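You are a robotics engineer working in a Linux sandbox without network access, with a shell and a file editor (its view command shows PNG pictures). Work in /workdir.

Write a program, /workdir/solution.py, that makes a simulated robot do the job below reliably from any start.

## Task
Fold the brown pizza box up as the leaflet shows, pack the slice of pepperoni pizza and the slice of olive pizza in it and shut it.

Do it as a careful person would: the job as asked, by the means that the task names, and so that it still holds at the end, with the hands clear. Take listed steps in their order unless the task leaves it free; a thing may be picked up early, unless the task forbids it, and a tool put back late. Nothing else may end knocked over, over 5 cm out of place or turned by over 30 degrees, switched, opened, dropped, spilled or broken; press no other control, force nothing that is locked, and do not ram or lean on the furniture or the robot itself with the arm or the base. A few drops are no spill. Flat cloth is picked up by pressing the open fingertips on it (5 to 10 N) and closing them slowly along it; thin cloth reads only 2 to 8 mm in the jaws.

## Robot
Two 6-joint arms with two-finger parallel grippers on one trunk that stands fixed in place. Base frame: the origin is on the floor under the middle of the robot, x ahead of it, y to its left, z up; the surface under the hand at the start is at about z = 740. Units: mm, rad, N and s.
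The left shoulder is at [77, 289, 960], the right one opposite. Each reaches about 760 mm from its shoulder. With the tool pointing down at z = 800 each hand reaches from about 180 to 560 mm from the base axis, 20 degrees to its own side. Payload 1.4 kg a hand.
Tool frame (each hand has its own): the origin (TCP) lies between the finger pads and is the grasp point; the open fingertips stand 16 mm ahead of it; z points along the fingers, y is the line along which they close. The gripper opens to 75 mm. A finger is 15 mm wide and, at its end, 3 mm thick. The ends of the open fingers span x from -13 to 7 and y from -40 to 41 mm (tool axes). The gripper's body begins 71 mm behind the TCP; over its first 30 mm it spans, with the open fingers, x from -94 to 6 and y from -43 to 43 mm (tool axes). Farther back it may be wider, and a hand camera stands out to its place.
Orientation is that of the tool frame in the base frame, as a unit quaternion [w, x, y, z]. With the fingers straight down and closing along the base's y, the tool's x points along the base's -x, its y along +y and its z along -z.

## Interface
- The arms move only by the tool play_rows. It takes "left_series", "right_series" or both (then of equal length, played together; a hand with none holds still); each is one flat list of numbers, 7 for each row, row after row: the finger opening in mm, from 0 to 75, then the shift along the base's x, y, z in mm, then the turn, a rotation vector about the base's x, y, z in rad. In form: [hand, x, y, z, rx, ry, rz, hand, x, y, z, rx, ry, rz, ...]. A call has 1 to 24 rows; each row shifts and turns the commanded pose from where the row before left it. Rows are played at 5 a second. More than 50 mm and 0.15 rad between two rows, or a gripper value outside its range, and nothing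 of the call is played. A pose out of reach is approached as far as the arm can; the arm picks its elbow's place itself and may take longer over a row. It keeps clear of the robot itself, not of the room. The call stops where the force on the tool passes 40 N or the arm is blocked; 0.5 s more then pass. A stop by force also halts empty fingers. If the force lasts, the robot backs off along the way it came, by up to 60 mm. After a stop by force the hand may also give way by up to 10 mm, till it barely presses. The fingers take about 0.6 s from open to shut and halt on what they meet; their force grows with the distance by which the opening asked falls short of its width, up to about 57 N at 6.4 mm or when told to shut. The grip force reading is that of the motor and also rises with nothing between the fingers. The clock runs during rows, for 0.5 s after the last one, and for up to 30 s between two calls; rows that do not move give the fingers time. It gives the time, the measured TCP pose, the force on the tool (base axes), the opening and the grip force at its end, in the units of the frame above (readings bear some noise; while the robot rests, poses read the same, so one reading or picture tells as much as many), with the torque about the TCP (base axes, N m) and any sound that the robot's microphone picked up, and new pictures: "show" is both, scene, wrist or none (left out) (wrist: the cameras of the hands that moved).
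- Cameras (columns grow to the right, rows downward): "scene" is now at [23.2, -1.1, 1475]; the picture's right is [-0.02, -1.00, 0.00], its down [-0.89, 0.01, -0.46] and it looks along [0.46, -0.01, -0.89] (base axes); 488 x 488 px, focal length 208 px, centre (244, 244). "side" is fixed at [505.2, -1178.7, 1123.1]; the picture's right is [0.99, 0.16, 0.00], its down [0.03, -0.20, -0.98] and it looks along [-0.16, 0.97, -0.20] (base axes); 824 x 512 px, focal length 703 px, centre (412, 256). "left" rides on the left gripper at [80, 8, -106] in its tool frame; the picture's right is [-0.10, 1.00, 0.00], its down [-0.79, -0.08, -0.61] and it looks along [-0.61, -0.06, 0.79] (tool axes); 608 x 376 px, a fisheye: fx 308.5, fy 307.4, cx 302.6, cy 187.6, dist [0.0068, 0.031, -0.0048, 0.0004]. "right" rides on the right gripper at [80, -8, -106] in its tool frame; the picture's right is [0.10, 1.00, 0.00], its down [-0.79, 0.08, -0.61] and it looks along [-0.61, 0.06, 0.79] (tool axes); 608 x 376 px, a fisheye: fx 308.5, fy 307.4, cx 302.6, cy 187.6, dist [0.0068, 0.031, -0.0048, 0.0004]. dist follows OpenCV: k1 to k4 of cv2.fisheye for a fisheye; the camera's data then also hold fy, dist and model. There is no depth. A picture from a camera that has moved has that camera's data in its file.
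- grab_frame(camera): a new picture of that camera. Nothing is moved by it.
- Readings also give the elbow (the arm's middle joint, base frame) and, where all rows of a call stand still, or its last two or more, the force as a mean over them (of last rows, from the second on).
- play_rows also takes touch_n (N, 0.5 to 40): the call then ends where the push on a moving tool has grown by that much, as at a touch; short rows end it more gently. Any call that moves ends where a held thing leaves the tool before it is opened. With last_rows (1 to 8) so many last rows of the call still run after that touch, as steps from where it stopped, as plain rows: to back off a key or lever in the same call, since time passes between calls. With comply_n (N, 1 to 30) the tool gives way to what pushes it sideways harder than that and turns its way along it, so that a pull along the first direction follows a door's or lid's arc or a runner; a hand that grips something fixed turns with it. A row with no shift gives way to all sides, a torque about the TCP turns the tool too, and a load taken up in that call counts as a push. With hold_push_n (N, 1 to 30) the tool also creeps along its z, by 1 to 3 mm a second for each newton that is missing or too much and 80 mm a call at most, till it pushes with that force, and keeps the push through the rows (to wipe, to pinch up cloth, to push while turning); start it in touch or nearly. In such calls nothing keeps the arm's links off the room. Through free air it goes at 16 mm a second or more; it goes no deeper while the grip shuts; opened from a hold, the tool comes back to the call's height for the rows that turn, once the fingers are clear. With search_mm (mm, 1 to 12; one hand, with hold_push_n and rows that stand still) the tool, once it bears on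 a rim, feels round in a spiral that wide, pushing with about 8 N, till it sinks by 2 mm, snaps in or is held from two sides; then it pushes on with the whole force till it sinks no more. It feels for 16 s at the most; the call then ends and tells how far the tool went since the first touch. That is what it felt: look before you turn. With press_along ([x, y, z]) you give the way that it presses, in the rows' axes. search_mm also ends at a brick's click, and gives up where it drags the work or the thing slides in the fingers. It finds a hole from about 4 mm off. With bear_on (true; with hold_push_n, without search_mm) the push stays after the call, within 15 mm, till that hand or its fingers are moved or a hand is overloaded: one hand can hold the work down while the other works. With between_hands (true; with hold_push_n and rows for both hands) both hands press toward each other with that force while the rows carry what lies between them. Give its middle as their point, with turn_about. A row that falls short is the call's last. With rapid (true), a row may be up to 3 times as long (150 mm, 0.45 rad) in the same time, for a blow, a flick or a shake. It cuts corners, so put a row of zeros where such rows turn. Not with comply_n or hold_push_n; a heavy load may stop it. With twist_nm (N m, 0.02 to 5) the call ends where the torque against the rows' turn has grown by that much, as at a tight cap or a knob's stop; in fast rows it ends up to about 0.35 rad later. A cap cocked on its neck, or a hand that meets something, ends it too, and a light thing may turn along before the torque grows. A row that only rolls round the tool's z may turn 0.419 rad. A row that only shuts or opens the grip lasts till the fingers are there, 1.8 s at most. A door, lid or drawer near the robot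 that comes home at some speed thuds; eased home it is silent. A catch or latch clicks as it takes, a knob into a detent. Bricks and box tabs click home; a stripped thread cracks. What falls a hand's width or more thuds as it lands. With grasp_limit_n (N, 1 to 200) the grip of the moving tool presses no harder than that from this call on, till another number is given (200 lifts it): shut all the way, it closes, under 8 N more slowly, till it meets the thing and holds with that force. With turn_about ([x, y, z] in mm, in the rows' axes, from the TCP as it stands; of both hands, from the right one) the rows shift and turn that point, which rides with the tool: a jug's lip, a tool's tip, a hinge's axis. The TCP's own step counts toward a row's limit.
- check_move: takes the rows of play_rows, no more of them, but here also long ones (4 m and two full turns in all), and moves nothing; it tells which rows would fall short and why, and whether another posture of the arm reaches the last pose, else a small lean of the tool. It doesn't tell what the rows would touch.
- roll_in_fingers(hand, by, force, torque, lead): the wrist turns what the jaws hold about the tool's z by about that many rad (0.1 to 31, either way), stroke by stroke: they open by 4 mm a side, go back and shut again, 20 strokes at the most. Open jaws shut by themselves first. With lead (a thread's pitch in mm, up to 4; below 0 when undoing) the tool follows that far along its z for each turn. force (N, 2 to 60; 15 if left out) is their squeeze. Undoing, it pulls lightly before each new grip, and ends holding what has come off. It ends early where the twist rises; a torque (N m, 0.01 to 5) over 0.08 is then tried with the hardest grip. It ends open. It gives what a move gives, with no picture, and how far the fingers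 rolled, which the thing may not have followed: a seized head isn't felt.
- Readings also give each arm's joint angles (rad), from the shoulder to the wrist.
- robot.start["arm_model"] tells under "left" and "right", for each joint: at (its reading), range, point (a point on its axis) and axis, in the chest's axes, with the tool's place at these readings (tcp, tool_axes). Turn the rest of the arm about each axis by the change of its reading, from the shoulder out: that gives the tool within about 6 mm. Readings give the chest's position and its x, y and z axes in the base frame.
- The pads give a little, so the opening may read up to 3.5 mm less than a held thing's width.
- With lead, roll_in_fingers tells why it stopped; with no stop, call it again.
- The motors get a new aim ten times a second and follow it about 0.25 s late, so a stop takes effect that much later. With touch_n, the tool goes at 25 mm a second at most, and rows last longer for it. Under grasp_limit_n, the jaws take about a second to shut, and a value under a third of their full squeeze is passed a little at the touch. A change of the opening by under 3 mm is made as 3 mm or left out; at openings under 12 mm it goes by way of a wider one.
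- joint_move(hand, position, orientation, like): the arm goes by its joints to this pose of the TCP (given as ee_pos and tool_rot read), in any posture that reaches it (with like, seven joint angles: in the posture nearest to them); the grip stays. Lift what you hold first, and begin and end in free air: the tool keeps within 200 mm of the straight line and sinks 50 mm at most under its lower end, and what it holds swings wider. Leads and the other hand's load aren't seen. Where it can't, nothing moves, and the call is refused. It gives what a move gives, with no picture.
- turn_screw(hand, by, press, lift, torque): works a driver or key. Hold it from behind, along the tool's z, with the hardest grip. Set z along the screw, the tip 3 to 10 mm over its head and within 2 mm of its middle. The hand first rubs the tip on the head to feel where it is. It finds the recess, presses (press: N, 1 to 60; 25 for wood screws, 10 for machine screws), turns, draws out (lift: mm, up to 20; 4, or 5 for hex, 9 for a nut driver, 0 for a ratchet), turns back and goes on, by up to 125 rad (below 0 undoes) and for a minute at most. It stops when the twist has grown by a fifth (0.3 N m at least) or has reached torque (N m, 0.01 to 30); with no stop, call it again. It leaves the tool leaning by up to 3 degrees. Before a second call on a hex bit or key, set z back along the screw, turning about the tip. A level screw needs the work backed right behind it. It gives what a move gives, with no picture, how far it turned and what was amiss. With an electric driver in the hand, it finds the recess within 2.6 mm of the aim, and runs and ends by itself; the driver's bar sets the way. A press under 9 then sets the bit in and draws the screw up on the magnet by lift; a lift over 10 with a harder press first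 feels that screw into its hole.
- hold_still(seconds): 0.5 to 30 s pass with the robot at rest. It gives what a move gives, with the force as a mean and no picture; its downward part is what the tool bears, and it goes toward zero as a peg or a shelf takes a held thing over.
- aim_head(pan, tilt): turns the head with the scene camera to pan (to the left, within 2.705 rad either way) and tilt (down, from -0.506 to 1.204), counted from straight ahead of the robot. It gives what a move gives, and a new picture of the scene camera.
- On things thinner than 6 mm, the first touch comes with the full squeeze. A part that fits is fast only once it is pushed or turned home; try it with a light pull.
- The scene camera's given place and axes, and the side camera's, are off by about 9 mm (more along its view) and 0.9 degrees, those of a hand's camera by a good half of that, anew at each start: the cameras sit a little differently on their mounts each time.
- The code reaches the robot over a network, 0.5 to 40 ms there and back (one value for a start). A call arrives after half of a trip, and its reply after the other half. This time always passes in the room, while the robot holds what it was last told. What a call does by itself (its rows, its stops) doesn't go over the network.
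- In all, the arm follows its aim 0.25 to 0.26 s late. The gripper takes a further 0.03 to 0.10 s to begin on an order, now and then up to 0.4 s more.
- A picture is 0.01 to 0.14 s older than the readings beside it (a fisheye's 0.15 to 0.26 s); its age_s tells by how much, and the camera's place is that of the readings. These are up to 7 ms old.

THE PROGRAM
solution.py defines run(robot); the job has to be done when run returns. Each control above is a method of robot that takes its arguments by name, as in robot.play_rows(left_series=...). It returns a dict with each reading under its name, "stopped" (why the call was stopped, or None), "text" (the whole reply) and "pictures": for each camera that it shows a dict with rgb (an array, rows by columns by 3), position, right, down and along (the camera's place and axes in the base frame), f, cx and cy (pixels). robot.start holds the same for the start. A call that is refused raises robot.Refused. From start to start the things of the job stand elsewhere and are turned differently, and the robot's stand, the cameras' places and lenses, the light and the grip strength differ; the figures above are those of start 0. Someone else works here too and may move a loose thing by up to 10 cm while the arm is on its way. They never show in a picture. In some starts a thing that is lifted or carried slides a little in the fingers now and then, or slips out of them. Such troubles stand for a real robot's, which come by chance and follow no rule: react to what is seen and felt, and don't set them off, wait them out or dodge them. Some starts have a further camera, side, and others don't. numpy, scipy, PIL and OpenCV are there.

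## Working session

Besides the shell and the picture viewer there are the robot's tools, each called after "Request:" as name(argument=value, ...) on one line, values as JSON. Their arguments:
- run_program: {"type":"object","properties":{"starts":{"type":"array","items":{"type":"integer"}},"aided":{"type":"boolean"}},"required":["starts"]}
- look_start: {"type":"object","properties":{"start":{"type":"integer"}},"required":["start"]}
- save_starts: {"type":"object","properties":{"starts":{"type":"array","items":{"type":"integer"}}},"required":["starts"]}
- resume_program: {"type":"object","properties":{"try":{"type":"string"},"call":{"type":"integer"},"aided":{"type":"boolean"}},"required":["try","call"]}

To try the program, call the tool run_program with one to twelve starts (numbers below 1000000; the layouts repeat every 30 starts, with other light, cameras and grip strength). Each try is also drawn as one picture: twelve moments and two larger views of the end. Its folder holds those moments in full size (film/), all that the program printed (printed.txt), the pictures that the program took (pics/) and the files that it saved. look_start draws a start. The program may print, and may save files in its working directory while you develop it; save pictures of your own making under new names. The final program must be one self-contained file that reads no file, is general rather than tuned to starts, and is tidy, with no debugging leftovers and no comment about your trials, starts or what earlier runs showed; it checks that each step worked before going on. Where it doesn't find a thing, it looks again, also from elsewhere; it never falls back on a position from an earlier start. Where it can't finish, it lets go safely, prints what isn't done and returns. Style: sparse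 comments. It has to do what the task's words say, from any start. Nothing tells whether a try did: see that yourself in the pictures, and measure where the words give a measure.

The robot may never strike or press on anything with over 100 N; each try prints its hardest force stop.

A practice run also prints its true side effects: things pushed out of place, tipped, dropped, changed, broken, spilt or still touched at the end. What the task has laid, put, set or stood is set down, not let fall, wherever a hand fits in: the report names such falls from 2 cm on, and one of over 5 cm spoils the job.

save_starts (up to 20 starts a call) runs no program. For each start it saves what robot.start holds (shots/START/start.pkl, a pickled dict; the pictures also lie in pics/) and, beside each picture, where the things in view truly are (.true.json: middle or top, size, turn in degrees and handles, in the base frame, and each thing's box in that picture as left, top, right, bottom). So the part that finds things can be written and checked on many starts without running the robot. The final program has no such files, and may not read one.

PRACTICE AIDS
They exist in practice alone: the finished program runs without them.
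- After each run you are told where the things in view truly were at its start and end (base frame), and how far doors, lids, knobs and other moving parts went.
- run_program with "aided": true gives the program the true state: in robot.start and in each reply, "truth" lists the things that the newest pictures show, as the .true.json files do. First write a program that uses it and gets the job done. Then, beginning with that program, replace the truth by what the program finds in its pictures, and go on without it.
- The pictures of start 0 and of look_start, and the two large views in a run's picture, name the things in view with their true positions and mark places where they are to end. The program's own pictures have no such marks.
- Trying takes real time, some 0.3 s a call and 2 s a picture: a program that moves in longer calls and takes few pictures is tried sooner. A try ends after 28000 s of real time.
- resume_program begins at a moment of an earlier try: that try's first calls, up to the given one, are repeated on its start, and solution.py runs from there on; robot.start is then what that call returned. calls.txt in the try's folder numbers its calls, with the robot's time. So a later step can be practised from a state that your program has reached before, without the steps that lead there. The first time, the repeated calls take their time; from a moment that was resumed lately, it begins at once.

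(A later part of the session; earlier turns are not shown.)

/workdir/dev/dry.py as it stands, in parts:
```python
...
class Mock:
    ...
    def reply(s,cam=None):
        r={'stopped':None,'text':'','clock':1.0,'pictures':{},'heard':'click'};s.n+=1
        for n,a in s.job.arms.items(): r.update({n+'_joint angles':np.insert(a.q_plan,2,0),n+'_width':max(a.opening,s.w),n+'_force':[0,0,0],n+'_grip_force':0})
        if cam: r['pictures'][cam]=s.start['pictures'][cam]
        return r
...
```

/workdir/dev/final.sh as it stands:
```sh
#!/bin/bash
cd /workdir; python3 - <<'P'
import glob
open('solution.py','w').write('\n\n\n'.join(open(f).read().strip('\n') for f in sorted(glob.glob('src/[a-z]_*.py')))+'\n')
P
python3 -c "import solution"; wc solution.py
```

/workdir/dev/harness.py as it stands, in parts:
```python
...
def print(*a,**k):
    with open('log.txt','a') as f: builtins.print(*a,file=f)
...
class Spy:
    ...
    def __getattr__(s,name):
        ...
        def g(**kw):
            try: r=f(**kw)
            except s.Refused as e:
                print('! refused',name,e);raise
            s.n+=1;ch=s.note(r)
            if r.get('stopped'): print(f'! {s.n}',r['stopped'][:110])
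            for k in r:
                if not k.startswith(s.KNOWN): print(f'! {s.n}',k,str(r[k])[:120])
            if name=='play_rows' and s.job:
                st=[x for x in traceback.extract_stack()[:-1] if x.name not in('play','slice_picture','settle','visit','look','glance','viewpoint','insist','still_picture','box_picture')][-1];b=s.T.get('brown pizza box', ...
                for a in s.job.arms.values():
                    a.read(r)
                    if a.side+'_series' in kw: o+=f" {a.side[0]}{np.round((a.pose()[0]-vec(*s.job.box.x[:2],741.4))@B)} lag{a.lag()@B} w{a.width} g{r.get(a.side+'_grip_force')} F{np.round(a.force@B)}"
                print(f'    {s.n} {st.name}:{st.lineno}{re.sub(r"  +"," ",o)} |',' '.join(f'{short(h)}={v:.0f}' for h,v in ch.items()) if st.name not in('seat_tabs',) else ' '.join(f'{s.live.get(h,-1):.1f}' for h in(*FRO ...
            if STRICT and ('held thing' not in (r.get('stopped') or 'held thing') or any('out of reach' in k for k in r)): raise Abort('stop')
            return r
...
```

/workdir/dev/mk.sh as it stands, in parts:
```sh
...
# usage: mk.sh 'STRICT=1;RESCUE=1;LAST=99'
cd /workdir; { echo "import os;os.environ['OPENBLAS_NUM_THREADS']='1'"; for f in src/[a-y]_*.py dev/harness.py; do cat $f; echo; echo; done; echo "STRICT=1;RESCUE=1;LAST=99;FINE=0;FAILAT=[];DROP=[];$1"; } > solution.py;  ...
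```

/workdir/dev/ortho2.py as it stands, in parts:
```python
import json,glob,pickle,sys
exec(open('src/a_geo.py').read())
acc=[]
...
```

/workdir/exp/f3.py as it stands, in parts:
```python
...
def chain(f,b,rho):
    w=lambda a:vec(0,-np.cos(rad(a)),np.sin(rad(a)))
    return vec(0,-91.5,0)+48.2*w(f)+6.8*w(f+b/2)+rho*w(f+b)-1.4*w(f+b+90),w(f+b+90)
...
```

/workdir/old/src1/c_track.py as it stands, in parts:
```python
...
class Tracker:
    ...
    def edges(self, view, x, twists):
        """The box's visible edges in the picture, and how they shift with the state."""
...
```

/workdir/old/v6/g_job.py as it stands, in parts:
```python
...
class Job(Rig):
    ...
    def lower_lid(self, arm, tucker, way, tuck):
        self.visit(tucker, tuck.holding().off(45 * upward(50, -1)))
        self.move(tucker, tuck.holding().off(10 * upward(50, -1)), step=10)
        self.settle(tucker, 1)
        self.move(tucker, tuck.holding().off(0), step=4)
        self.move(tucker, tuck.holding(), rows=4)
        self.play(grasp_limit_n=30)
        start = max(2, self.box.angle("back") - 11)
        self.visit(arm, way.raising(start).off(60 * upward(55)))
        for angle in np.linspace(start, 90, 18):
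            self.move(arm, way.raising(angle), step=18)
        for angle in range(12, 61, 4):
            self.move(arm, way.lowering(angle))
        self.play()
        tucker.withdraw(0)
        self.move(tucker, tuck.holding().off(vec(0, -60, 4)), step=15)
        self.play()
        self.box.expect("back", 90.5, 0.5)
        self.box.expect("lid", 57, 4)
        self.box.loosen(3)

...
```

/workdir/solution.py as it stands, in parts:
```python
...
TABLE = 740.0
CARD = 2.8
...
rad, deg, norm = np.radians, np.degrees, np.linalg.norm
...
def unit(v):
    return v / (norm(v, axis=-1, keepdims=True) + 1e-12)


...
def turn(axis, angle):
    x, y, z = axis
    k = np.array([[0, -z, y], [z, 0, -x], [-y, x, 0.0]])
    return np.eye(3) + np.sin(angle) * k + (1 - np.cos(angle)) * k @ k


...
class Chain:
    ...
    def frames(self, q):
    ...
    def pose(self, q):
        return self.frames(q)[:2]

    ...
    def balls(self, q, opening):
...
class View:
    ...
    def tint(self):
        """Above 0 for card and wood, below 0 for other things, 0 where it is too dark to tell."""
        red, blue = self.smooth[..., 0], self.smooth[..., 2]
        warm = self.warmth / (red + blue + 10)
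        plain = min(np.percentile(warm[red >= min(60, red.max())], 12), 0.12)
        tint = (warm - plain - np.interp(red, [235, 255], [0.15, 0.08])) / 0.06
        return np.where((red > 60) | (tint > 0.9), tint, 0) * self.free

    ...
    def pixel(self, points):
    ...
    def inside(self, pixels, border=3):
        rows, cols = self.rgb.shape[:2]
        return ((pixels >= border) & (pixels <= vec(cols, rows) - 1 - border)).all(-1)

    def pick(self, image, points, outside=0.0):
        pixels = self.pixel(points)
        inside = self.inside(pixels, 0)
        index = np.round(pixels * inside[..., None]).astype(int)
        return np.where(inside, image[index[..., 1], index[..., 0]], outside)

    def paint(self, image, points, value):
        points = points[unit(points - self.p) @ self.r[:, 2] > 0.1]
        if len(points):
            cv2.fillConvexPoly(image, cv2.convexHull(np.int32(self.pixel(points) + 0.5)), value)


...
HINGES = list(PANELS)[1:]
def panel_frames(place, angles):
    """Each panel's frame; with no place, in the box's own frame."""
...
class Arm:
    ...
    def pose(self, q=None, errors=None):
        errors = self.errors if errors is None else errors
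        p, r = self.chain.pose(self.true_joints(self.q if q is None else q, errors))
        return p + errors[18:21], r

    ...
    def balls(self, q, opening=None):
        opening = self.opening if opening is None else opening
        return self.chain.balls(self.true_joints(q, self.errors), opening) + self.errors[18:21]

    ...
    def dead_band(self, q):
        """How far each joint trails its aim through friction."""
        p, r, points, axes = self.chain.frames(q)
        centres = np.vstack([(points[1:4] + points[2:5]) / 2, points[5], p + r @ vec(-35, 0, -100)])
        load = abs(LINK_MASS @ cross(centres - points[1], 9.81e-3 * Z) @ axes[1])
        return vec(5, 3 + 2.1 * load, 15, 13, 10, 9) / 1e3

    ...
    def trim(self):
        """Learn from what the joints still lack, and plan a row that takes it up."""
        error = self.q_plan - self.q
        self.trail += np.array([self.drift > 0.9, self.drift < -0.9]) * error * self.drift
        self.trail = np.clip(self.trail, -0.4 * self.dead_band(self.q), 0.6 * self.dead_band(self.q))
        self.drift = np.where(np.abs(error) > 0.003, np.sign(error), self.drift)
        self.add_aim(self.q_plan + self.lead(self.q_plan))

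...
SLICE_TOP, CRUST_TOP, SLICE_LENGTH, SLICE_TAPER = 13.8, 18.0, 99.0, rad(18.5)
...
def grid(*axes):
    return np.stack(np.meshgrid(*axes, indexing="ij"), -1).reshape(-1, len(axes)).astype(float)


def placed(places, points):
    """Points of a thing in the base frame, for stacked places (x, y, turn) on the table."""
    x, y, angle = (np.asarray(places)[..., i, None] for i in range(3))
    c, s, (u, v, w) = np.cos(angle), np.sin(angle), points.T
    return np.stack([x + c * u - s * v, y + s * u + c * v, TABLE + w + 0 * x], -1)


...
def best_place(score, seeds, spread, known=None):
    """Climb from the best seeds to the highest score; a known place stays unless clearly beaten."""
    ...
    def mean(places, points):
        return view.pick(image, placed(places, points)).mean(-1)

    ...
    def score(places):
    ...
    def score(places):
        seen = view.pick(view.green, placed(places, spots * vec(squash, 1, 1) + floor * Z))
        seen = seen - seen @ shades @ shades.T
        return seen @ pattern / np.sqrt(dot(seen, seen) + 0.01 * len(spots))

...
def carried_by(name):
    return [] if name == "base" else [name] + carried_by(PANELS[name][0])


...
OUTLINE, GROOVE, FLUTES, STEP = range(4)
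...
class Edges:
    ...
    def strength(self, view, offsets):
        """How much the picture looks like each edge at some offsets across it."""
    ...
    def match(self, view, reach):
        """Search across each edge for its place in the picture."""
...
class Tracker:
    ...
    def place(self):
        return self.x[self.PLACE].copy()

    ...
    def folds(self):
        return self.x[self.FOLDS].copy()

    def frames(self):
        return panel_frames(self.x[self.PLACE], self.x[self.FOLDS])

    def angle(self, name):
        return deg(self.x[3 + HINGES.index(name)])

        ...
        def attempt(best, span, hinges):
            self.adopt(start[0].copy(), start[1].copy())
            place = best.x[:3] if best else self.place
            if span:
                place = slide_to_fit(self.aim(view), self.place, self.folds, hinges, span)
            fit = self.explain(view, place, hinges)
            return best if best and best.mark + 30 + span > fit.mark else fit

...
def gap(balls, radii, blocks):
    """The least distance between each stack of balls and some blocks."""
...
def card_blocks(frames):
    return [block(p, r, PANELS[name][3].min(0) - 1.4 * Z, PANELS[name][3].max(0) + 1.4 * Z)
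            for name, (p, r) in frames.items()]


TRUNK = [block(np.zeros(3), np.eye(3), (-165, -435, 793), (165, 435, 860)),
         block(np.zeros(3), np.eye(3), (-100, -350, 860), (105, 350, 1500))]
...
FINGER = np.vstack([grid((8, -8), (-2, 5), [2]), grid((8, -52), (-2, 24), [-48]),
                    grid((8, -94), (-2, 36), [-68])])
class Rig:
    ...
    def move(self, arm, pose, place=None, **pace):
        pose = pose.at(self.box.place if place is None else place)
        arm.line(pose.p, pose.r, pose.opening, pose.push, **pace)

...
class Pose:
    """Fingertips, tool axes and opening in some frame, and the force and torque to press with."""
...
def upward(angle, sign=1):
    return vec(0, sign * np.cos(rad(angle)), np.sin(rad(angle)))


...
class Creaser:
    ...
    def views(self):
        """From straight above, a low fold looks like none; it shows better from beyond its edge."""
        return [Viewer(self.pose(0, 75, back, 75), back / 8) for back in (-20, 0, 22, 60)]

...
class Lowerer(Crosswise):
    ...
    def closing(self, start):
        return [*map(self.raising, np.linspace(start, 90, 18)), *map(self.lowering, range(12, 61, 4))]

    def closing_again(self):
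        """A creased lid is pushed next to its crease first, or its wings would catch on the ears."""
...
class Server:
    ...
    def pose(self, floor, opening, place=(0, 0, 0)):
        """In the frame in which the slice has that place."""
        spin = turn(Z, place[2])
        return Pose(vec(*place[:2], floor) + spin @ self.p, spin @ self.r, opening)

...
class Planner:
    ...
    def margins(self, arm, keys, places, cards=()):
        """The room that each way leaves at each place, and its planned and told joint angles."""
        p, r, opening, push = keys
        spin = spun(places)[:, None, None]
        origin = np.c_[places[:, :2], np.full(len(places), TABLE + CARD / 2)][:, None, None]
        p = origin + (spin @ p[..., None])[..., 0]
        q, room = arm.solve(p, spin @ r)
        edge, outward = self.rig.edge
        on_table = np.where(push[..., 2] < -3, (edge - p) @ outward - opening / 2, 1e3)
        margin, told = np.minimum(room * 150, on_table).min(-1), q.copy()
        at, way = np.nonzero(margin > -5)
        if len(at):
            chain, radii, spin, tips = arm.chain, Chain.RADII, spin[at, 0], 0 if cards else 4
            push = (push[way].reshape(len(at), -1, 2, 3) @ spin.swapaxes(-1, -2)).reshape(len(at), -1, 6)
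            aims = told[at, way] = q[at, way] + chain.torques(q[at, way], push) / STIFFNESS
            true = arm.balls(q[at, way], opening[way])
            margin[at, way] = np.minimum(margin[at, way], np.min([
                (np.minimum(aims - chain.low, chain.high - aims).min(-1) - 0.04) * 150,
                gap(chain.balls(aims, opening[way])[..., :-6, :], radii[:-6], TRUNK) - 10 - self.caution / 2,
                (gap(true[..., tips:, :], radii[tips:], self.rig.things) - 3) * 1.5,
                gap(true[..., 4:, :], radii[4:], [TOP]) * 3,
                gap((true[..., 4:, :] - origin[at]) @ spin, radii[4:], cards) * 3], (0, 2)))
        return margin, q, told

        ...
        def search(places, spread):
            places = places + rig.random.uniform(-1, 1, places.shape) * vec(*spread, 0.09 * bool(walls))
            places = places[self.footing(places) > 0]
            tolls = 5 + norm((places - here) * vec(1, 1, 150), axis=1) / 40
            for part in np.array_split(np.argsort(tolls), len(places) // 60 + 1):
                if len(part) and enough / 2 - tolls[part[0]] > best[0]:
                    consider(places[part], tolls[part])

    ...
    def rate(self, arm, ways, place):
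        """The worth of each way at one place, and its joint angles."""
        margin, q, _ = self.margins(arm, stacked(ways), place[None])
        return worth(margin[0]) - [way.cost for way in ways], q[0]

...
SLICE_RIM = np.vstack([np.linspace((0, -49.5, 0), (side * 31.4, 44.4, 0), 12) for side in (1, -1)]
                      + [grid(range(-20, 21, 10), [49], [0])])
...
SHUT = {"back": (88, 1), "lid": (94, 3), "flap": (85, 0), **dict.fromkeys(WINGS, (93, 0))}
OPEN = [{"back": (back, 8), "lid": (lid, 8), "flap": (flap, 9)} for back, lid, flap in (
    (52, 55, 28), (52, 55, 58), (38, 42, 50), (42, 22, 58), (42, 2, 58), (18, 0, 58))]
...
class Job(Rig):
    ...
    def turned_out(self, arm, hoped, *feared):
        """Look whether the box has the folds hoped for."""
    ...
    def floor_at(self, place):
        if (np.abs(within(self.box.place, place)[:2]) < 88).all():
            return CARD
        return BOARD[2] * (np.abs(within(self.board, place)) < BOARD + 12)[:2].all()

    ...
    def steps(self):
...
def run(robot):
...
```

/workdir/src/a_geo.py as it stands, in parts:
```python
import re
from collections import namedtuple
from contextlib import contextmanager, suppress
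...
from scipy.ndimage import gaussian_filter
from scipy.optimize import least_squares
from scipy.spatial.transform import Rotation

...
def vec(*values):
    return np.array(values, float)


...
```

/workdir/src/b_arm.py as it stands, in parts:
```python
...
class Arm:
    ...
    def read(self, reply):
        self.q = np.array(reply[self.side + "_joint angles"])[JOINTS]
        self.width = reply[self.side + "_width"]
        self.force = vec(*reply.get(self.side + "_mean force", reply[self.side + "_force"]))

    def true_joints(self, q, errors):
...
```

```bash
cd /workdir && mkdir -p old/v8 && cp src/*.py old/v8/ && python3 - <<'EOF'
import re
def sub(f,a,b):
    s=open(f).read();assert s.count(a)==1,(f,a,s.count(a));open(f,'w').write(s.replace(a,b))
sub('src/a_geo.py','from scipy.optimize import least_squares\n','')
sub('src/a_geo.py','import re\nfrom coll','''"""Fold the pizza box as its leaflet shows, pack both slices in it and shut it.

A place is (x, y, turn) on the table. The box's own frame lies in the middle of its base,
with y toward the lid. Its place and folds are tracked by its edges in the hands' pictures.
"""

import re
from coll''')
sub('src/b_arm.py','''        self.force = vec(*reply.get(self.side + "_mean force", reply[self.side + "_force"]))\n''','')
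sub('dev/harness.py','np.round(a.force@B)',"np.round(vec(*r.get(a.side+'_mean force',r[a.side+'_force']))@B)")
EOF
cat > dev/wrapl.py <<'EOF'
import ast,glob,io,tokenize
W=100
def wrap(s):
    L=s.split('\n');toks=list(tokenize.generate_tokens(io.StringIO(s).readline));stack=[];C={}
    for k,t in enumerate(toks):
        r,c=t.start;p=toks[k-1]
        if stack and p.end[0]==r and len(L[r-1])>W and t.type!=tokenize.NL:
            o=stack[-1];nxt=toks[o+1]
            ind=toks[o].end[1] if nxt.type!=tokenize.NL else toks[o+2].start[1]
            binary=t.string in('+','-','*','/','@','&','|') and c>p.end[1] and toks[k+1].start[1]>t.end[1]
            rank=0 if t.string=='for' else 1 if p.string==',' and t.string not in ')]}' else 2 if t.string in('if','or','and') else 3+(t.string in '*/@') if binary else None
            lastfor=[x.string for x in toks[o:k] if x.string in('for','in','lambda',':')][-1:]
            if p.string==',' and lastfor in(['for'],['lambda']): rank=None
            if rank is not None and p.end[1]<=W and ind+len(L[r-1])-c<=W and c>ind:
                C.setdefault(r,[]).append((len(stack)*3+rank,abs(p.end[1]-(ind+len(L[r-1])-c)-15),c,ind))
        if t.type==tokenize.OP and t.string in '([{':
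            stack.append(k);ind=len(L[r-1])-len(L[r-1].lstrip())+4*(1+L[r-1].endswith(':'))
            if len(stack)==1 and len(L[r-1])>W and ind+len(L[r-1])-c-1<=W and p.end==t.start and t.string=='(':
                d=0
                for j in range(k,len(toks)):
                    d+=(toks[j].type==tokenize.OP)*((toks[j].string in '([{')-(toks[j].string in ')]}'))
                    if d==0: break
                if toks[j].end[0]==r and toks[j].end[1]>=len(L[r-1])-1: C.setdefault(r,[]).append((4.5,0,c+1,ind))
        if t.type==tokenize.OP and t.string in ')]}': stack.pop()
    for r in sorted(C,reverse=True):
        sc,_,c,ind=min(C[r])
        if sc<=7 and ind<50: L[r-1:r]=[L[r-1][:c].rstrip(),' '*ind+L[r-1][c:]]
    return '\n'.join(L)
for f in sorted(glob.glob('/workdir/src/*.py')):
    s=open(f).read();n=wrap(s);assert ast.dump(ast.parse(s))==ast.dump(ast.parse(n));open(f,'w').write(n)
EOF
python3 dev/wrapl.py; for f in src/*.py; do diff old/v8/$(basename $f) $f | grep '^>' | cut -c3-; done | sed -n 7,200p; echo ======; awk 'length>100 {print FILENAME":"FNR": "$0}' src/*.py | sed 's/src.//'
```

```text
        bend = np.arccos(
            np.clip((length ** 2 - upper ** 2 - fore ** 2) / (2 * upper * fore), -1, 0.97))
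        self.trail = np.clip(self.trail, -0.4 * self.dead_band(self.q),
                             0.6 * self.dead_band(self.q))
            [cv2.blur(sample(light, pixels + by * across), (5, 1)) for by in (-3, -1, 1, 3)],
            axis=0))
            found.append(
                (np.inf, reach[view.pick(view.free, lines).sum(1) > 15].max(initial=50), 0))
        seeds = grid(middle[0] + steps[25:-25:6], middle[1] + steps[25:-25:6],
                     rad(np.arange(-180, 180, 20)))
        keep = view.inside(view.pixel(point),
                           border) & (view.pick(view.free, point) >= (border > 0))
            return np.array(
                [sample(image, (self.pixel + self.run * by)[own, None] + moved) for by in along])
                band = np.array(
                    [at(view.light, wide * share, range(-4, 5)) for share in (0.2, 0.5, 0.8)])
    support = np.clip(edges.strength(view, offsets).max(1) / 0.2, 0,
                      1 + 0.6 * (edges.kind == FLUTES)) - 0.5
    return ((inner < -0.7).sum() + (outer > 1.3).sum()
            + 30) / (np.count_nonzero(np.r_[inner, outer]) + 30)
    return best_place(lambda places: fit(places)
                      - norm((places - place) / size, axis=-1) / span / 50,
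            refolded = attempt(best, 0,
                               [hinge for hinge in HINGES if hinge in (*hinges, *best.missed)])
                fits.append(
                    (likeness(view, self.frames(), False), state, self.fixed, self.x, self.cov))
        _, state, self.fixed, *fit = max(fits, key=lambda fit: fit[0],
                                         default=(0, None, self.fixed, *start))
            why = reply["stopped"] or "".join(f"{key} {reply[key]}"
                                              for key in reply if "out of reach" in key)
        near = re.search(
            r"(left|right) hand out of reach.*?row (\d+): the arm would meet the (\w+)", why)
                hand=arm.side, position=(p - TIP * r[:, 2]).tolist(),
                like=np.insert(arm.q, 2, 0).tolist(),
            view.paint(view.free,
                       TRUNK[0][0] + np.sign(around) * (TRUNK[0][2] + vec(8, 8, -20)) - 20 * Z, 0)
                for part in (balls[8:13], balls[12:15], balls[[12, 15, 16, 17]],
                             balls[17:23], upper):
        self.cost = np.mean([deg(np.arccos(-pose.r[2, 2]))
                             for pose in self.path]) / 3 + abs(twist) / 60
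        return [cls(hinge, frame, reach, *way, lean)
                for way in grid(range(0, 360, 30), range(-90, 91, 45))
        ways = [cls(("side", -1), *way)
                for way in grid((22, 30, 38, 45, 55), (0, 180), (5, 15, 25, 33, 40))]
        return Pose(crease + spin @ (self.pose(22).p - crease) + 8 * r[:, 2],
                    r, force=force * spin[:, 2])
        return Pose(p, attitude(self.flip, (0, lean), self.pitch), width,
                    force, cross(half, Z * force[2]))
        return self.pose(vec(0, -92.9 + max(opening, 9) / 2, 14), lean,
                         opening, force=(0, 1, -press))
        return [*map(self.raising, np.linspace(start, 90, 18)),
                *map(self.lowering, range(12, 61, 4))]
        for back, reach in (*np.linspace((10, 12), (90, 12), 16),
                            *np.linspace((90, 12), (90, 105), 14)):
        return Pose(vec(x, 0, BOARD[2] + 2 + np.abs(self.r[2, :2]) @ vec(6, 12) + height),
                    self.r, 24)
        costs = [cost - cost.min() + rig.random.random(len(cost)) * self.caution / 3
                 for cost in costs]
        cards = card_blocks({name: frame
                             for name, frame in panel_frames(None, rig.box.folds).items()
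                        value, picks = self.pair(arms, keys, costs,
                                                 [[v[i] for v in f] for f in found])
            turns = rad(np.arange(-60, 61,
                                  10)) + here[2] * (abs(here[2]) > 1) if walls else [here[2]]
UNROLLED = [{**dict(zip(FRONT, folds)), **dict.fromkeys(SIDES, (76, 3)),
             **dict.fromkeys(FRONT_EARS, (86, 7))}
        others = placed(places * vec(-1, -1, 1) + np.pi * Z if taken is None else taken[None],
                        SLICE_RIM)
        view.paint(view.free, placed(self.board, grid((-82, 0, 82), range(-132, 133, 66), (0, 22))),
                   0)
                    self.viewpoint(arm, spot, unlike=tried,
                                   distances=(90, 140) if tried else (190,))
            self.move(arm, views[self.planner.rate(arm, views, self.box.place)[0].argmax()].pose,
                      step=15)
                put(-lean, width - 1, back, opening=width - 8, press=23,
                    roll=min(270, lean * 15), pull=3)
                width = max((np.hypot(x, z) - 2) * over,
                            (back * Y + length * upward(reached)) @ upward(lean))
        spots = [(0, -40), (0, 40),
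                 *grid((-60, 0, 60), (170, 240, -175)[:2 + (self.box.angle("front") < 10)])]
        arm, holder, way, hold = self.prepare(Roller.ways(), SideHolder.ways(),
                                              enough=-14, moving="front")
        for hinge, angle in zip(("top", "inner", *SIDES, *FRONT_EARS),
                                (60, max(inner, 13), 80, 86, 107, 95)):
        for lean, limit, force in ((5, 40, 14), (-3, 20, 1), (6, 20, 16), (-3, 12, 1),
                                   (6, 12, 13), (5, 7, 8)):
        holds = [way for way in Presser.ways(grid((-40, 0, 40), (-20, 15)), 15 * Y)
                 if way.clears_walls()]
            view.paint(view.redness,
                       placed(place, 1.1 * SLICE_RIM + (self.floor_at(place) + SLICE_TOP) * Z), 0)
        if best < -11 and any(self.rake(far, places[far])
                              for far in sorted(kinds, key=lambda k: places[k][0])):
        arm, tucker, way, tuck = self.prepare(Lowerer.ways(), Tucker.ways(),
                                              enough=-10, moving="back")
        return self.turned_out(tucker, SHUT,
                               *OPEN) and self.box.angle("lid") > 85 and self.covered(tucker)
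        return all(find_slice(view, kind, CARD, self.box.place, 60)[1] < 0.64
                   for kind in self.slices)
        path = way.closing_again() if self.lowered else way.closing(
            max(2, self.box.angle("back") - 11))
        for lid, flap, force in ((64, 80, 2.5), (68, 92, 3.6), (72, 104, 4.5),
                                 (76, 104, 4.5), (79, 101, 4)):
                    self.move(arm, Pose(vec(*arm.pose()[0][:2], 85), arm.pose()[1]),
                              np.zeros(3), step=12)
        self.planner.caution = 0 if isinstance(trouble,
                                               OutOfReach) else min(self.planner.caution + 5, 12)
======
c_find.py:144:     """Points on a slice, the soft shadows that may lie on them, and their brightness without these."""
c_find.py:150:     shades = np.linalg.qr(np.transpose([u ** i * v ** j for i in range(4) for j in range(4 - i)]))[0]
c_track.py:94:         self.panel, self.point, self.pixel, self.side = panel[keep], point[keep], pixel[keep], side[keep]
c_track.py:95:         self.run, self.gain, self.outline, self.kind = run[keep], gain[keep], outline[keep], kind[keep]
c_track.py:136:         found = (score[rows, best] > 0.1) & (np.abs(steps[best]) < 1) & ((self.kind == OUTLINE) | (reach < 12))
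c_track.py:157:     inner, outer = view.tint[inner > cv2.erode(inner, None)], view.tint[cv2.dilate(outer, None) > outer]
c_track.py:166:     spots, out = (spots - vec(*place[:2], TABLE)) @ turn(Z, place[2]), unit(gain) @ turn(Z, place[2])
d_rig.py:110:         """The row from which a call can go on, or 0; a hand too near the robot first steps aside."""
e_moves.py:21:     """A point on the outer face of the front (-1) or back (1) row of panels, and the way it folds."""
e_moves.py:105:         tip = p + r @ vec(99.5 * self.hinge[1], point[1], 0) + reach * ear @ out - behind * ear[:, 2]
e_moves.py:130:         hull = self.spot + (FINGER[:, None] * grid([1], (1, -1), (0.7, 1))).reshape(-1, 3) @ self.r.T
e_moves.py:186:         for wing, along, lean, top, last in product(wings, (-40, -20), (0, 20), (58, 66, 74), (25, 40)):
e_moves.py:306:         """A creased lid is pushed next to its crease first, or its wings would catch on the ears."""
f_plan.py:36:             push = (push[way].reshape(len(at), -1, 2, 3) @ spin.swapaxes(-1, -2)).reshape(len(at), -1, 6)
f_plan.py:41:                 gap(chain.balls(aims, opening[way])[..., :-6, :], radii[:-6], TRUNK) - 10 - self.caution / 2,
f_plan.py:112:             places = places + rig.random.uniform(-1, 1, places.shape) * vec(*spread, 0.09 * bool(walls))
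g_job.py:292:                 _, x, z = back * Y + reach * upward(reached) - 2 * upward(reached + 90) - CARD / 2 * Z
g_job.py:448:         """Squeeze the inner wall against the ears; the inner finger rises, so that the tabs can slide."""
g_job.py:679:         if away @ unit(middle - arm.chain.foot) < 15 or marks.max() < -60 or self.floor_at(place) < BOARD[2]:
```

```bash
cd /workdir && sed -n 84,96p src/c_track.py; echo ...; sed -n 141,180p src/c_track.py; echo ...; sed -n 184,188p src/e_moves.py;  grep -n -A3 'def closing_again' src/e_moves.py; grep -n -B1 -A4 'for back, reach' src/e_moves.py; grep -n -A3 'cards = card_blocks' src/f_plan.py
```

```text
        side *= np.sign(np.einsum("nij,ni,nj->n", slopes, out, side))[:, None]
        gain = np.einsum("nij,nj->ni", slopes, side)
        beyond = view.ray(pixel + side * (2 + 5 * norm(gain, axis=1))[:, None])
        outline = ~flat & np.isinf(cast(frames, view.p, beyond).min(1))
        raised = (across < 0) & (point[:, 2] > TABLE + 9)
        keep = seen & (outline | raised | flat & ~np.isin(panel, RIDGE))
        keep &= (np.abs(facing) > 0.12) | raised & (dot(sight, out) > 0)
        cut = np.abs(dot(gain, normal)) * CARD * (dot(sight, out) > 0) * (across < 0)
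        kind = np.select([flat, raised & (cut > 2) & (np.abs(way[:, 1]) > 0.7), outline],
                         [GROOVE, FLUTES, OUTLINE], STEP)
        self.panel, self.point, self.pixel, self.side = panel[keep], point[keep], pixel[keep], side[keep]
        self.run, self.gain, self.outline, self.kind = run[keep], gain[keep], outline[keep], kind[keep]
        self.wide = np.where(flat, np.maximum(4 * dot(gain, out), 2), cut)[keep]
...
    """How well the box in that state explains the picture, in pixels of edge."""
    edges = Edges(view, frames)
    if not len(edges.kind):
        return 0
    offsets = np.tile(np.linspace(-2.5, 2.5, 5), (len(edges.kind), 1))
    support = np.clip(edges.strength(view, offsets).max(1) / 0.2, 0,
                      1 + 0.6 * (edges.kind == FLUTES)) - 0.5
    support[(edges.kind == OUTLINE) & (sample(view.light, edges.pixel + 4 * edges.side) < 60)] = 0
    lengths = 5 * norm(edges.run, axis=1) * (grooves | (edges.kind != GROOVE))
    return support @ lengths + view.solid[silhouette(view, frames) > 0].sum() / 6


def misfit(view, frames):
    """The share of the box's outline at which card is missing or runs on."""
    mask, size = silhouette(view, frames), np.ones((11, 11), "u1")
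    inner, outer = cv2.erode(mask, size), cv2.dilate(mask, size)
    inner, outer = view.tint[inner > cv2.erode(inner, None)], view.tint[cv2.dilate(outer, None) > outer]
    return ((inner < -0.7).sum() + (outer > 1.3).sum()
            + 30) / (np.count_nonzero(np.r_[inner, outer]) + 30)


def slide_to_fit(view, place, folds, doubtful, span):
    """The place within a span at which the box's outline fits the picture best."""
    edges = Edges(view, panel_frames(place, folds), doubtful, -span * 3)
    spots, gain = edges.point[edges.outline], edges.gain[edges.outline]
    spots, out = (spots - vec(*place[:2], TABLE)) @ turn(Z, place[2]), unit(gain) @ turn(Z, place[2])
    if len(spots) < 20:
        return place
    size, step = vec(1, 1, 1 / 170), max(8, span / 7)
    widths = np.resize([2.5, 5, step], len(spots))[:, None]
    fit = contrast(view, view.brown, spots - out * widths, spots + out * widths)
    seeds = place + grid(*[np.arange(-span, span + 1, step)] * 3) * size
    return best_place(lambda places: fit(places)
                      - norm((places - place) / size, axis=-1) / span / 50,
                      seeds, size * step / 2)[0]


class Tracker:
    """A Kalman filter over the box's place and folds and the errors of arms and cameras."""

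...
    def ways(cls, wings):
        ways = []
        for wing, along, lean, top, last in product(wings, (-40, -20), (0, 20), (58, 66, 74), (25, 40)):
            ways.append(cls(wing, along, 180, lean))
            ways[-1].top, ways[-1].last, ways[-1].cost = top, last, along / 12 - top / 4
305:    def closing_again(self):
306-        """A creased lid is pushed next to its crease first, or its wings would catch on the ears."""
307-        path = []
308-        for back, reach in (*np.linspace((10, 12), (90, 12), 16),
307-        path = []
308:        for back, reach in (*np.linspace((10, 12), (90, 12), 16),
309-                            *np.linspace((90, 12), (90, 105), 14)):
310-            point, normal = on_lid(back, 62, reach)
311-            path.append(self.pose(point + np.interp(back, [10, 35], [35, 2.5]) * Y, 35,
312-                                  force=normal * 5.5 * max(back - 45, 0) / (reach + 24)))
83:        cards = card_blocks({name: frame
84-                             for name, frame in panel_frames(None, rig.box.folds).items()
85-                             if moving not in carried_by(name)})
86-        best, hopeful = (-np.inf, None, None, None), []
```

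```bash
cd /workdir && python3 - <<'EOF'
import re,glob
def sub(f,a,b):
    f=glob.glob(f'src/*_{f}.py')[0];s=open(f).read()
    pat=r'\s*'.join(map(re.escape,a.split()));m=re.findall(pat,s);assert len(m)==1,(f,a,len(m))
    m=re.search(pat,s);ind=re.match(' *',s[s.rfind('\n',0,m.start())+1:])[0]
    open(f,'w').write(s[:m.start()]+b.replace('\n','\n'+ind).replace('\n'+ind+'\n','\n\n')+s[m.end():])
sub('geo','bend = np.arccos( np.clip((length ** 2 - upper ** 2 - fore ** 2) / (2 * upper * fore), -1, 0.97))','cosine = (length ** 2 - upper ** 2 - fore ** 2) / (2 * upper * fore)\nbend = np.arccos(np.clip(cosine, -1, 0.97))')
sub('arm','self.trail = np.clip(self.trail, -0.4 * self.dead_band(self.q), 0.6 * self.dead_band(self.q))','self.trail = np.clip(self.trail, -0.4 * band, 0.6 * band)')
sub('arm','error = self.q_plan - self.q\n','error, band = self.q_plan - self.q, self.dead_band(self.q)')
sub('find','Points on a slice, the soft shadows that may lie on them, and their brightness without these.','Points on a slice, the soft shadows that may lie on them, and their own brightness.')
sub('find','shades = np.linalg.qr(np.transpose([u ** i * v ** j for i in range(4) for j in range(4 - i)]))[0]','powers = [u ** i * v ** j for i in range(4) for j in range(4 - i)]\nshades = np.linalg.qr(np.transpose(powers))[0]')
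sub('track','keep = view.inside(view.pixel(point), border) & (view.pick(view.free, point) >= (border > 0))','keep = view.inside(view.pixel(point), border)\nkeep &= view.pick(view.free, point) >= (border > 0)')
sub('track','''self.panel, self.point, self.pixel, self.side = panel[keep], point[keep], pixel[keep], side[keep]
 self.run, self.gain, self.outline, self.kind = run[keep], gain[keep], outline[keep], kind[keep]''','self.panel, self.point, self.pixel = panel[keep], point[keep], pixel[keep]\nself.side, self.run, self.gain = side[keep], run[keep], gain[keep]\nself.outline, self.kind = outline[keep], kind[keep]')
sub('track','(np.abs(steps[best]) < 1) & ((self.kind == OUTLINE) | (reach < 12))','(np.abs(steps[best]) < 1)\nfound &= (self.kind == OUTLINE) | (reach < 12)')
sub('track','support = np.clip(edges.strength(view, offsets).max(1) / 0.2, 0, 1 + 0.6 * (edges.kind == FLUTES)) - 0.5','most = 1 + 0.6 * (edges.kind == FLUTES)\nsupport = np.clip(edges.strength(view, offsets).max(1) / 0.2, 0, most) - 0.5')
sub('track','''inner, outer = view.tint[inner > cv2.erode(inner, None)], view.tint[cv2.dilate(outer, None) > outer]
 return ((inner < -0.7).sum() + (outer > 1.3).sum() + 30) / (''','inner = view.tint[inner > cv2.erode(inner, None)]\nouter = view.tint[cv2.dilate(outer, None) > outer]\nwrong = (inner < -0.7).sum() + (outer > 1.3).sum()\nreturn (wrong + 30) / (')
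sub('track','spots, out = (spots - vec(*place[:2], TABLE)) @ turn(Z, place[2]), unit(gain) @ turn(Z, place[2])','spin = turn(Z, place[2])\nspots, out = (spots - vec(*place[:2], TABLE)) @ spin, unit(gain) @ spin')
sub('track','* 3) * size return best_place(lambda places: fit(places) - norm((places - place) / size, axis=-1) / span / 50, seeds,','* 3) * size\n\ndef score(places):\n    return fit(places) - norm((places - place) / size, axis=-1) / span / 50\n\nreturn best_place(score, seeds,')
sub('track','refolded = attempt(best, 0, [hinge for hinge in HINGES if hinge in (*hinges, *best.missed)])','suspects = [hinge for hinge in HINGES if hinge in (*hinges, *best.missed)]\nrefolded = attempt(best, 0, suspects)')
sub('rig','why = reply["stopped"] or "".join(f"{key} {reply[key]}" for key in reply if "out of reach" in key)','short = "".join(f"{key} {reply[key]}" for key in reply if "out of reach" in key)\nwhy = reply["stopped"] or short')
sub('rig','The row from which a call can go on, or 0; a hand too near the robot first steps aside.','The row from which a call can go on, or 0; a hand too near the robot steps aside.')
sub('rig','view.paint(view.free, TRUNK[0][0] + np.sign(around) * (TRUNK[0][2] + vec(8, 8, -20)) - 20 * Z, 0)','centre, _, half = TRUNK[0]\nview.paint(view.free, centre + np.sign(around) * (half + vec(8, 8, -20)) - 20 * Z, 0)')
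sub('rig','for part in (balls[8:13], balls[12:15], balls[[12, 15, 16, 17]], balls[17:23], upper):','hand = balls[8:13], balls[12:15], balls[[12, 15, 16, 17]]\nfor part in (*hand, balls[17:23], upper):')
sub('moves','self.cost = np.mean([deg(np.arccos(-pose.r[2, 2])) for pose in self.path]) / 3','tilts = [deg(np.arccos(-pose.r[2, 2])) for pose in self.path]\nself.cost = np.mean(tilts) / 3')
sub('moves','A point on the outer face of the front (-1) or back (1) row of panels, and the way it folds.','A point outside on the front (-1) or back (1) row of panels, and the way it folds.')
sub('moves','tip = p + r @ vec(99.5 * self.hinge[1], point[1], 0) + reach','root = p + r @ vec(99.5 * self.hinge[1], point[1], 0)\ntip = root + reach')
sub('moves','hull = self.spot + (FINGER[:, None] * grid([1], (1, -1), (0.7, 1))).reshape(-1, 3) @ self.r.T','fingers = (FINGER[:, None] * grid([1], (1, -1), (0.7, 1))).reshape(-1, 3)\nhull = self.spot + fingers @ self.r.T')
sub('moves','for wing, along, lean, top, last in product(wings, (-40, -20), (0, 20), (58, 66, 74), (25, 40)):','choices = product(wings, (-40, -20), (0, 20), (58, 66, 74), (25, 40))\nfor wing, along, lean, top, last in choices:')
sub('moves','A creased lid is pushed next to its crease first, or its wings would catch on the ears.','A creased lid is pushed near its crease first, or its wings catch on the ears.')
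sub('plan','push = (push[way].reshape(len(at), -1, 2, 3) @ spin.swapaxes(-1, -2)).reshape(len(at), -1, 6)','push = push[way].reshape(len(at), -1, 2, 3) @ spin.swapaxes(-1, -2)\npush = push.reshape(len(at), -1, 6)')
sub('plan','true = arm.balls(q[at, way], opening[way])','true, aimed = arm.balls(q[at, way], opening[way]), chain.balls(aims, opening[way])')
sub('plan','gap(chain.balls(aims, opening[way])[','gap(aimed[')
sub('plan','places = places + rig.random.uniform(-1, 1, places.shape) * vec(*spread, 0.09 * bool(walls))','spread = vec(*spread, 0.09 * bool(walls))\nplaces = places + rig.random.uniform(-1, 1, places.shape) * spread')
sub('plan','cards = card_blocks({name: frame for name, frame in panel_frames(None, rig.box.folds).items() if moving not in carried_by(name)})','frames = panel_frames(None, rig.box.folds)\nresting = [name for name in frames if moving not in carried_by(name)]\ncards = card_blocks({name: frames[name] for name in resting})')
sub('plan','turns = rad(np.arange(-60, 61, 10)) + here[2] * (abs(here[2]) > 1) if walls else [here[2]]','middle = here[2] * (abs(here[2]) > 1)\nturns = rad(np.arange(-60, 61, 10)) + middle if walls else [here[2]]')
sub('job','others = placed(places * vec(-1, -1, 1) + np.pi * Z if taken is None else taken[None], SLICE_RIM)','opposite = places * vec(-1, -1, 1) + np.pi * Z\nothers = placed(opposite if taken is None else taken[None], SLICE_RIM)')
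sub('job','view.paint(view.free, placed(self.board, grid((-82, 0, 82), range(-132, 133, 66), (0, 22))), 0)','board = grid((-82, 0, 82), range(-132, 133, 66), (0, 22))\nview.paint(view.free, placed(self.board, board), 0)')
sub('job','self.move(arm, views[self.planner.rate(arm, views, self.box.place)[0].argmax()].pose, step=15)','marks, _ = self.planner.rate(arm, views, self.box.place)\nself.move(arm, views[marks.argmax()].pose, step=15)')
sub('job','_, x, z = back * Y + reach * upward(reached) - 2 * upward(reached + 90) - CARD / 2 * Z','touch = back * Y + reach * upward(reached)\n_, x, z = touch - 2 * upward(reached + 90) - CARD / 2 * Z')
sub('job','Squeeze the inner wall against the ears; the inner finger rises, so that the tabs can slide.','Squeeze the inner wall against the ears; the inner finger rises to let the tabs slide.')
sub('job','if away @ unit(middle - arm.chain.foot) < 15 or marks.max()','gain = away @ unit(middle - arm.chain.foot)\nif gain < 15 or marks.max()')
sub('job','view.paint(view.redness, placed(place, 1.1 * SLICE_RIM + (self.floor_at(place) + SLICE_TOP) * Z), 0)','rim = 1.1 * SLICE_RIM + (self.floor_at(place) + SLICE_TOP) * Z\nview.paint(view.redness, placed(place, rim), 0)')
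sub('job','return self.turned_out(tucker, SHUT, *OPEN) and','down = self.turned_out(tucker, SHUT, *OPEN)\nreturn down and')
sub('job','path = way.closing_again() if self.lowered else way.closing( max(2, self.box.angle("back") - 11))','start = max(2, self.box.angle("back") - 11)\npath = way.closing_again() if self.lowered else way.closing(start)')
sub('job','self.move(arm, Pose(vec(*arm.pose()[0][:2], 85), arm.pose()[1]), np.zeros(3), step=12)','self.move(arm, Pose(vec(*p[:2], 85), r), np.zeros(3), step=12)')
sub('job','way, place = arm.load if norm(arm.pose()[0][:2]','(way, place), (p, r) = arm.load, arm.pose()\nif norm(p[:2]')
sub('job','self.planner.caution = 0 if isinstance(trouble, OutOfReach) else min(self.planner.caution + 5, 12)','cramped = isinstance(trouble, OutOfReach)\nself.planner.caution = 0 if cramped else min(self.planner.caution + 5, 12)')
EOF
dev/final.sh; python3 dev/lint.py; awk 'length>100 {print FNR": "$0}' solution.py; grep -n ' $' solution.py | head; cat dev/dry.py | head -30
```

```text
  2731  14712 123939 solution.py
attrs never read []
{100: 0, 105: 0, 110: 0, 115: 0, 120: 0}
"""Kinematic dry run: vision replaced by expectations."""
import sys,os,pickle;sys.path.insert(0,'/workdir');os.makedirs('/tmp/dry',exist_ok=True);os.chdir('/tmp/dry');open('log.txt','w')
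import solution as S,numpy as np,traceback,time
W=pickle.load(open('/workdir/dev/worlds2.pkl','rb'))
class Mock:
    class Refused(Exception): pass
    n=rows=0
    def reply(s,cam=None):
        r={'stopped':None,'text':'','clock':1.0,'pictures':{},'heard':'click'};s.n+=1
        for n,a in s.job.arms.items(): r.update({n+'_joint angles':np.insert(a.q_plan,2,0),n+'_width':max(a.opening,s.w),n+'_force':[0,0,0],n+'_grip_force':0})
        if cam: r['pictures'][cam]=s.start['pictures'][cam]
        return r
    def play_rows(s,**k): s.rows+=max(len(v)//7 for n,v in k.items() if 'series' in n);return s.reply()
    def grab_frame(s,camera): return s.reply(camera)
for k in map(int,sys.argv[1:]):
    w=W[k];m=Mock();m.w=2;m.start=pickle.load(open(f'/workdir/shots/{k}/start.pkl','rb'));j=m.job=S.Job(m);t0=time.time()
    S.Tracker.update=S.Tracker.calibrate=S.Tracker.see_fingertips=S.Job.track=lambda *a,**k:1
    S.Tracker.recognise=lambda t,v,st,h:([t.expect(h,*a) for h,a in st[0].items()],st[0])[1]
    S.find_box=lambda *a:(w['box'].copy(),1);S.find_board=lambda *a:(w['board'],1);S.find_leaflet=lambda *a:(w['leaflet'],1);S.find_table_edge=lambda *a:w['edges'][0]
    j.spot_slices=lambda arm,kinds,*a:{k:w['slices'][S.KINDS.index(k)].copy() for k in kinds};j.sight=lambda arm,kind,place,floor:place
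    def rk(kind,place,rake=j.rake):
        ok=rake(kind,place);p=w['slices'][S.KINDS.index(kind)];nc.append('rake' if ok else 'norake')
        if ok:
            near=np.clip(S.within(w['board'],j.hand_for(p).chain.foot),42-S.BOARD,S.BOARD-42)*(1,1,0);d=S.placed(w['board'],near[None])[0]-S.placed(p,12*S.Y[None])[0]
            p[:2]+=(S.unit(d)*min(110,S.norm(d)))[:2]
        return ok
    def sv(arm,way,*a,serve=j.serve): nc.append(arm.side[0]+'%d/%d/%d'%way.grip);serve(arm,way,*a)
    j.serve=sv
    def ly(arm,way,place,lay=j.lay):
        i=int(np.argmin([S.apart(p,arm.load[1]) for p in w['slices']]));lay(arm,way,place);w['slices'][i]=place
```

```bash
cd /workdir && export OMP_NUM_THREADS=1 && python3 - <<'EOF'
import ast,glob,os
def funcs(f):
    o={}
    for n in ast.parse(open(f).read()).body:
        for m in (n.body if isinstance(n,ast.ClassDef) else [n]):
            if isinstance(m,ast.FunctionDef): o[getattr(n,'name',''),m.name]=m
    return o
new='cosine band powers most wrong spin score suspects short centre half hand tilts root fingers choices aimed frames resting middle opposite board marks touch gain rim down start p r cramped'.split()
for f in sorted(glob.glob('src/*.py')):
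    a,b=funcs('old/v8/'+os.path.basename(f)),funcs(f)
    for k in b:
        if ast.dump(a[k])!=ast.dump(b[k]):
            c=lambda t,n:sum(isinstance(x,ast.Name) and x.id==n and isinstance(x.ctx,ast.Store) for x in ast.walk(t))
            u=lambda t,n:any(isinstance(x,ast.Name) and x.id==n for x in ast.walk(t))
            cl=[n for n in new if c(b[k],n)>c(a[k],n) and u(a[k],n)]
            print(k[1],cl or '',end='; ')
EOF
echo; grep -n -B6 -A4 'suspects = ' src/c_track.py; python3 dev/dry.py 2 21 | cut -c1-250
```

```text
solve ; read ; trim ; slice_pattern ; __init__ ; match ; likeness ; misfit ; slide_to_fit ; locate ; play ; row_to_resume ; picture ; along_folds ; __init__ ; pose ; clears_walls ; ways ; closing_again ; margins ; choose ; free_berths ; box_picture ; crease ; stroke ; seat_tabs ; slice_picture ; rake ; shut ; lower_lid ; let_go ; report ; 
341-
342-        best = attempt(None, 0, hinges)
343-        for span, enough in [(16, 0.75)] if held else [(32, 0.75), (126, 0.5)]:
344-            if best.quality < enough:
345-                best = attempt(best, span, hinges)
346-        if set(best.missed) - set(hinges) and not held:
347:            suspects = [hinge for hinge in HINGES if hinge in (*hinges, *best.missed)]
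348-            refolded = attempt(best, 0, suspects)
349-            best = refolded if best.quality > 0.15 or refolded.quality > 0.5 else best
350-        self.adopt(*(best[2:4] if best.quality > 0.3 else start))
351-        self.aim(view)
2 ok 521 4463 [1, 3, 4, 5, 6, 11, 'r180/16/4', 'rake', 'r0/24/-4'] 34
21 ok 551 4616 [1, 2, 4, 5, 6, 7, 10, 14, 'r0/0/-4', 14, 'r180/16/-4', 15] 33
```

```bash
cd /workdir && dev/final.sh && cp solution.py old/final1.py
```

```text
  2731  14712 123939 solution.py
```

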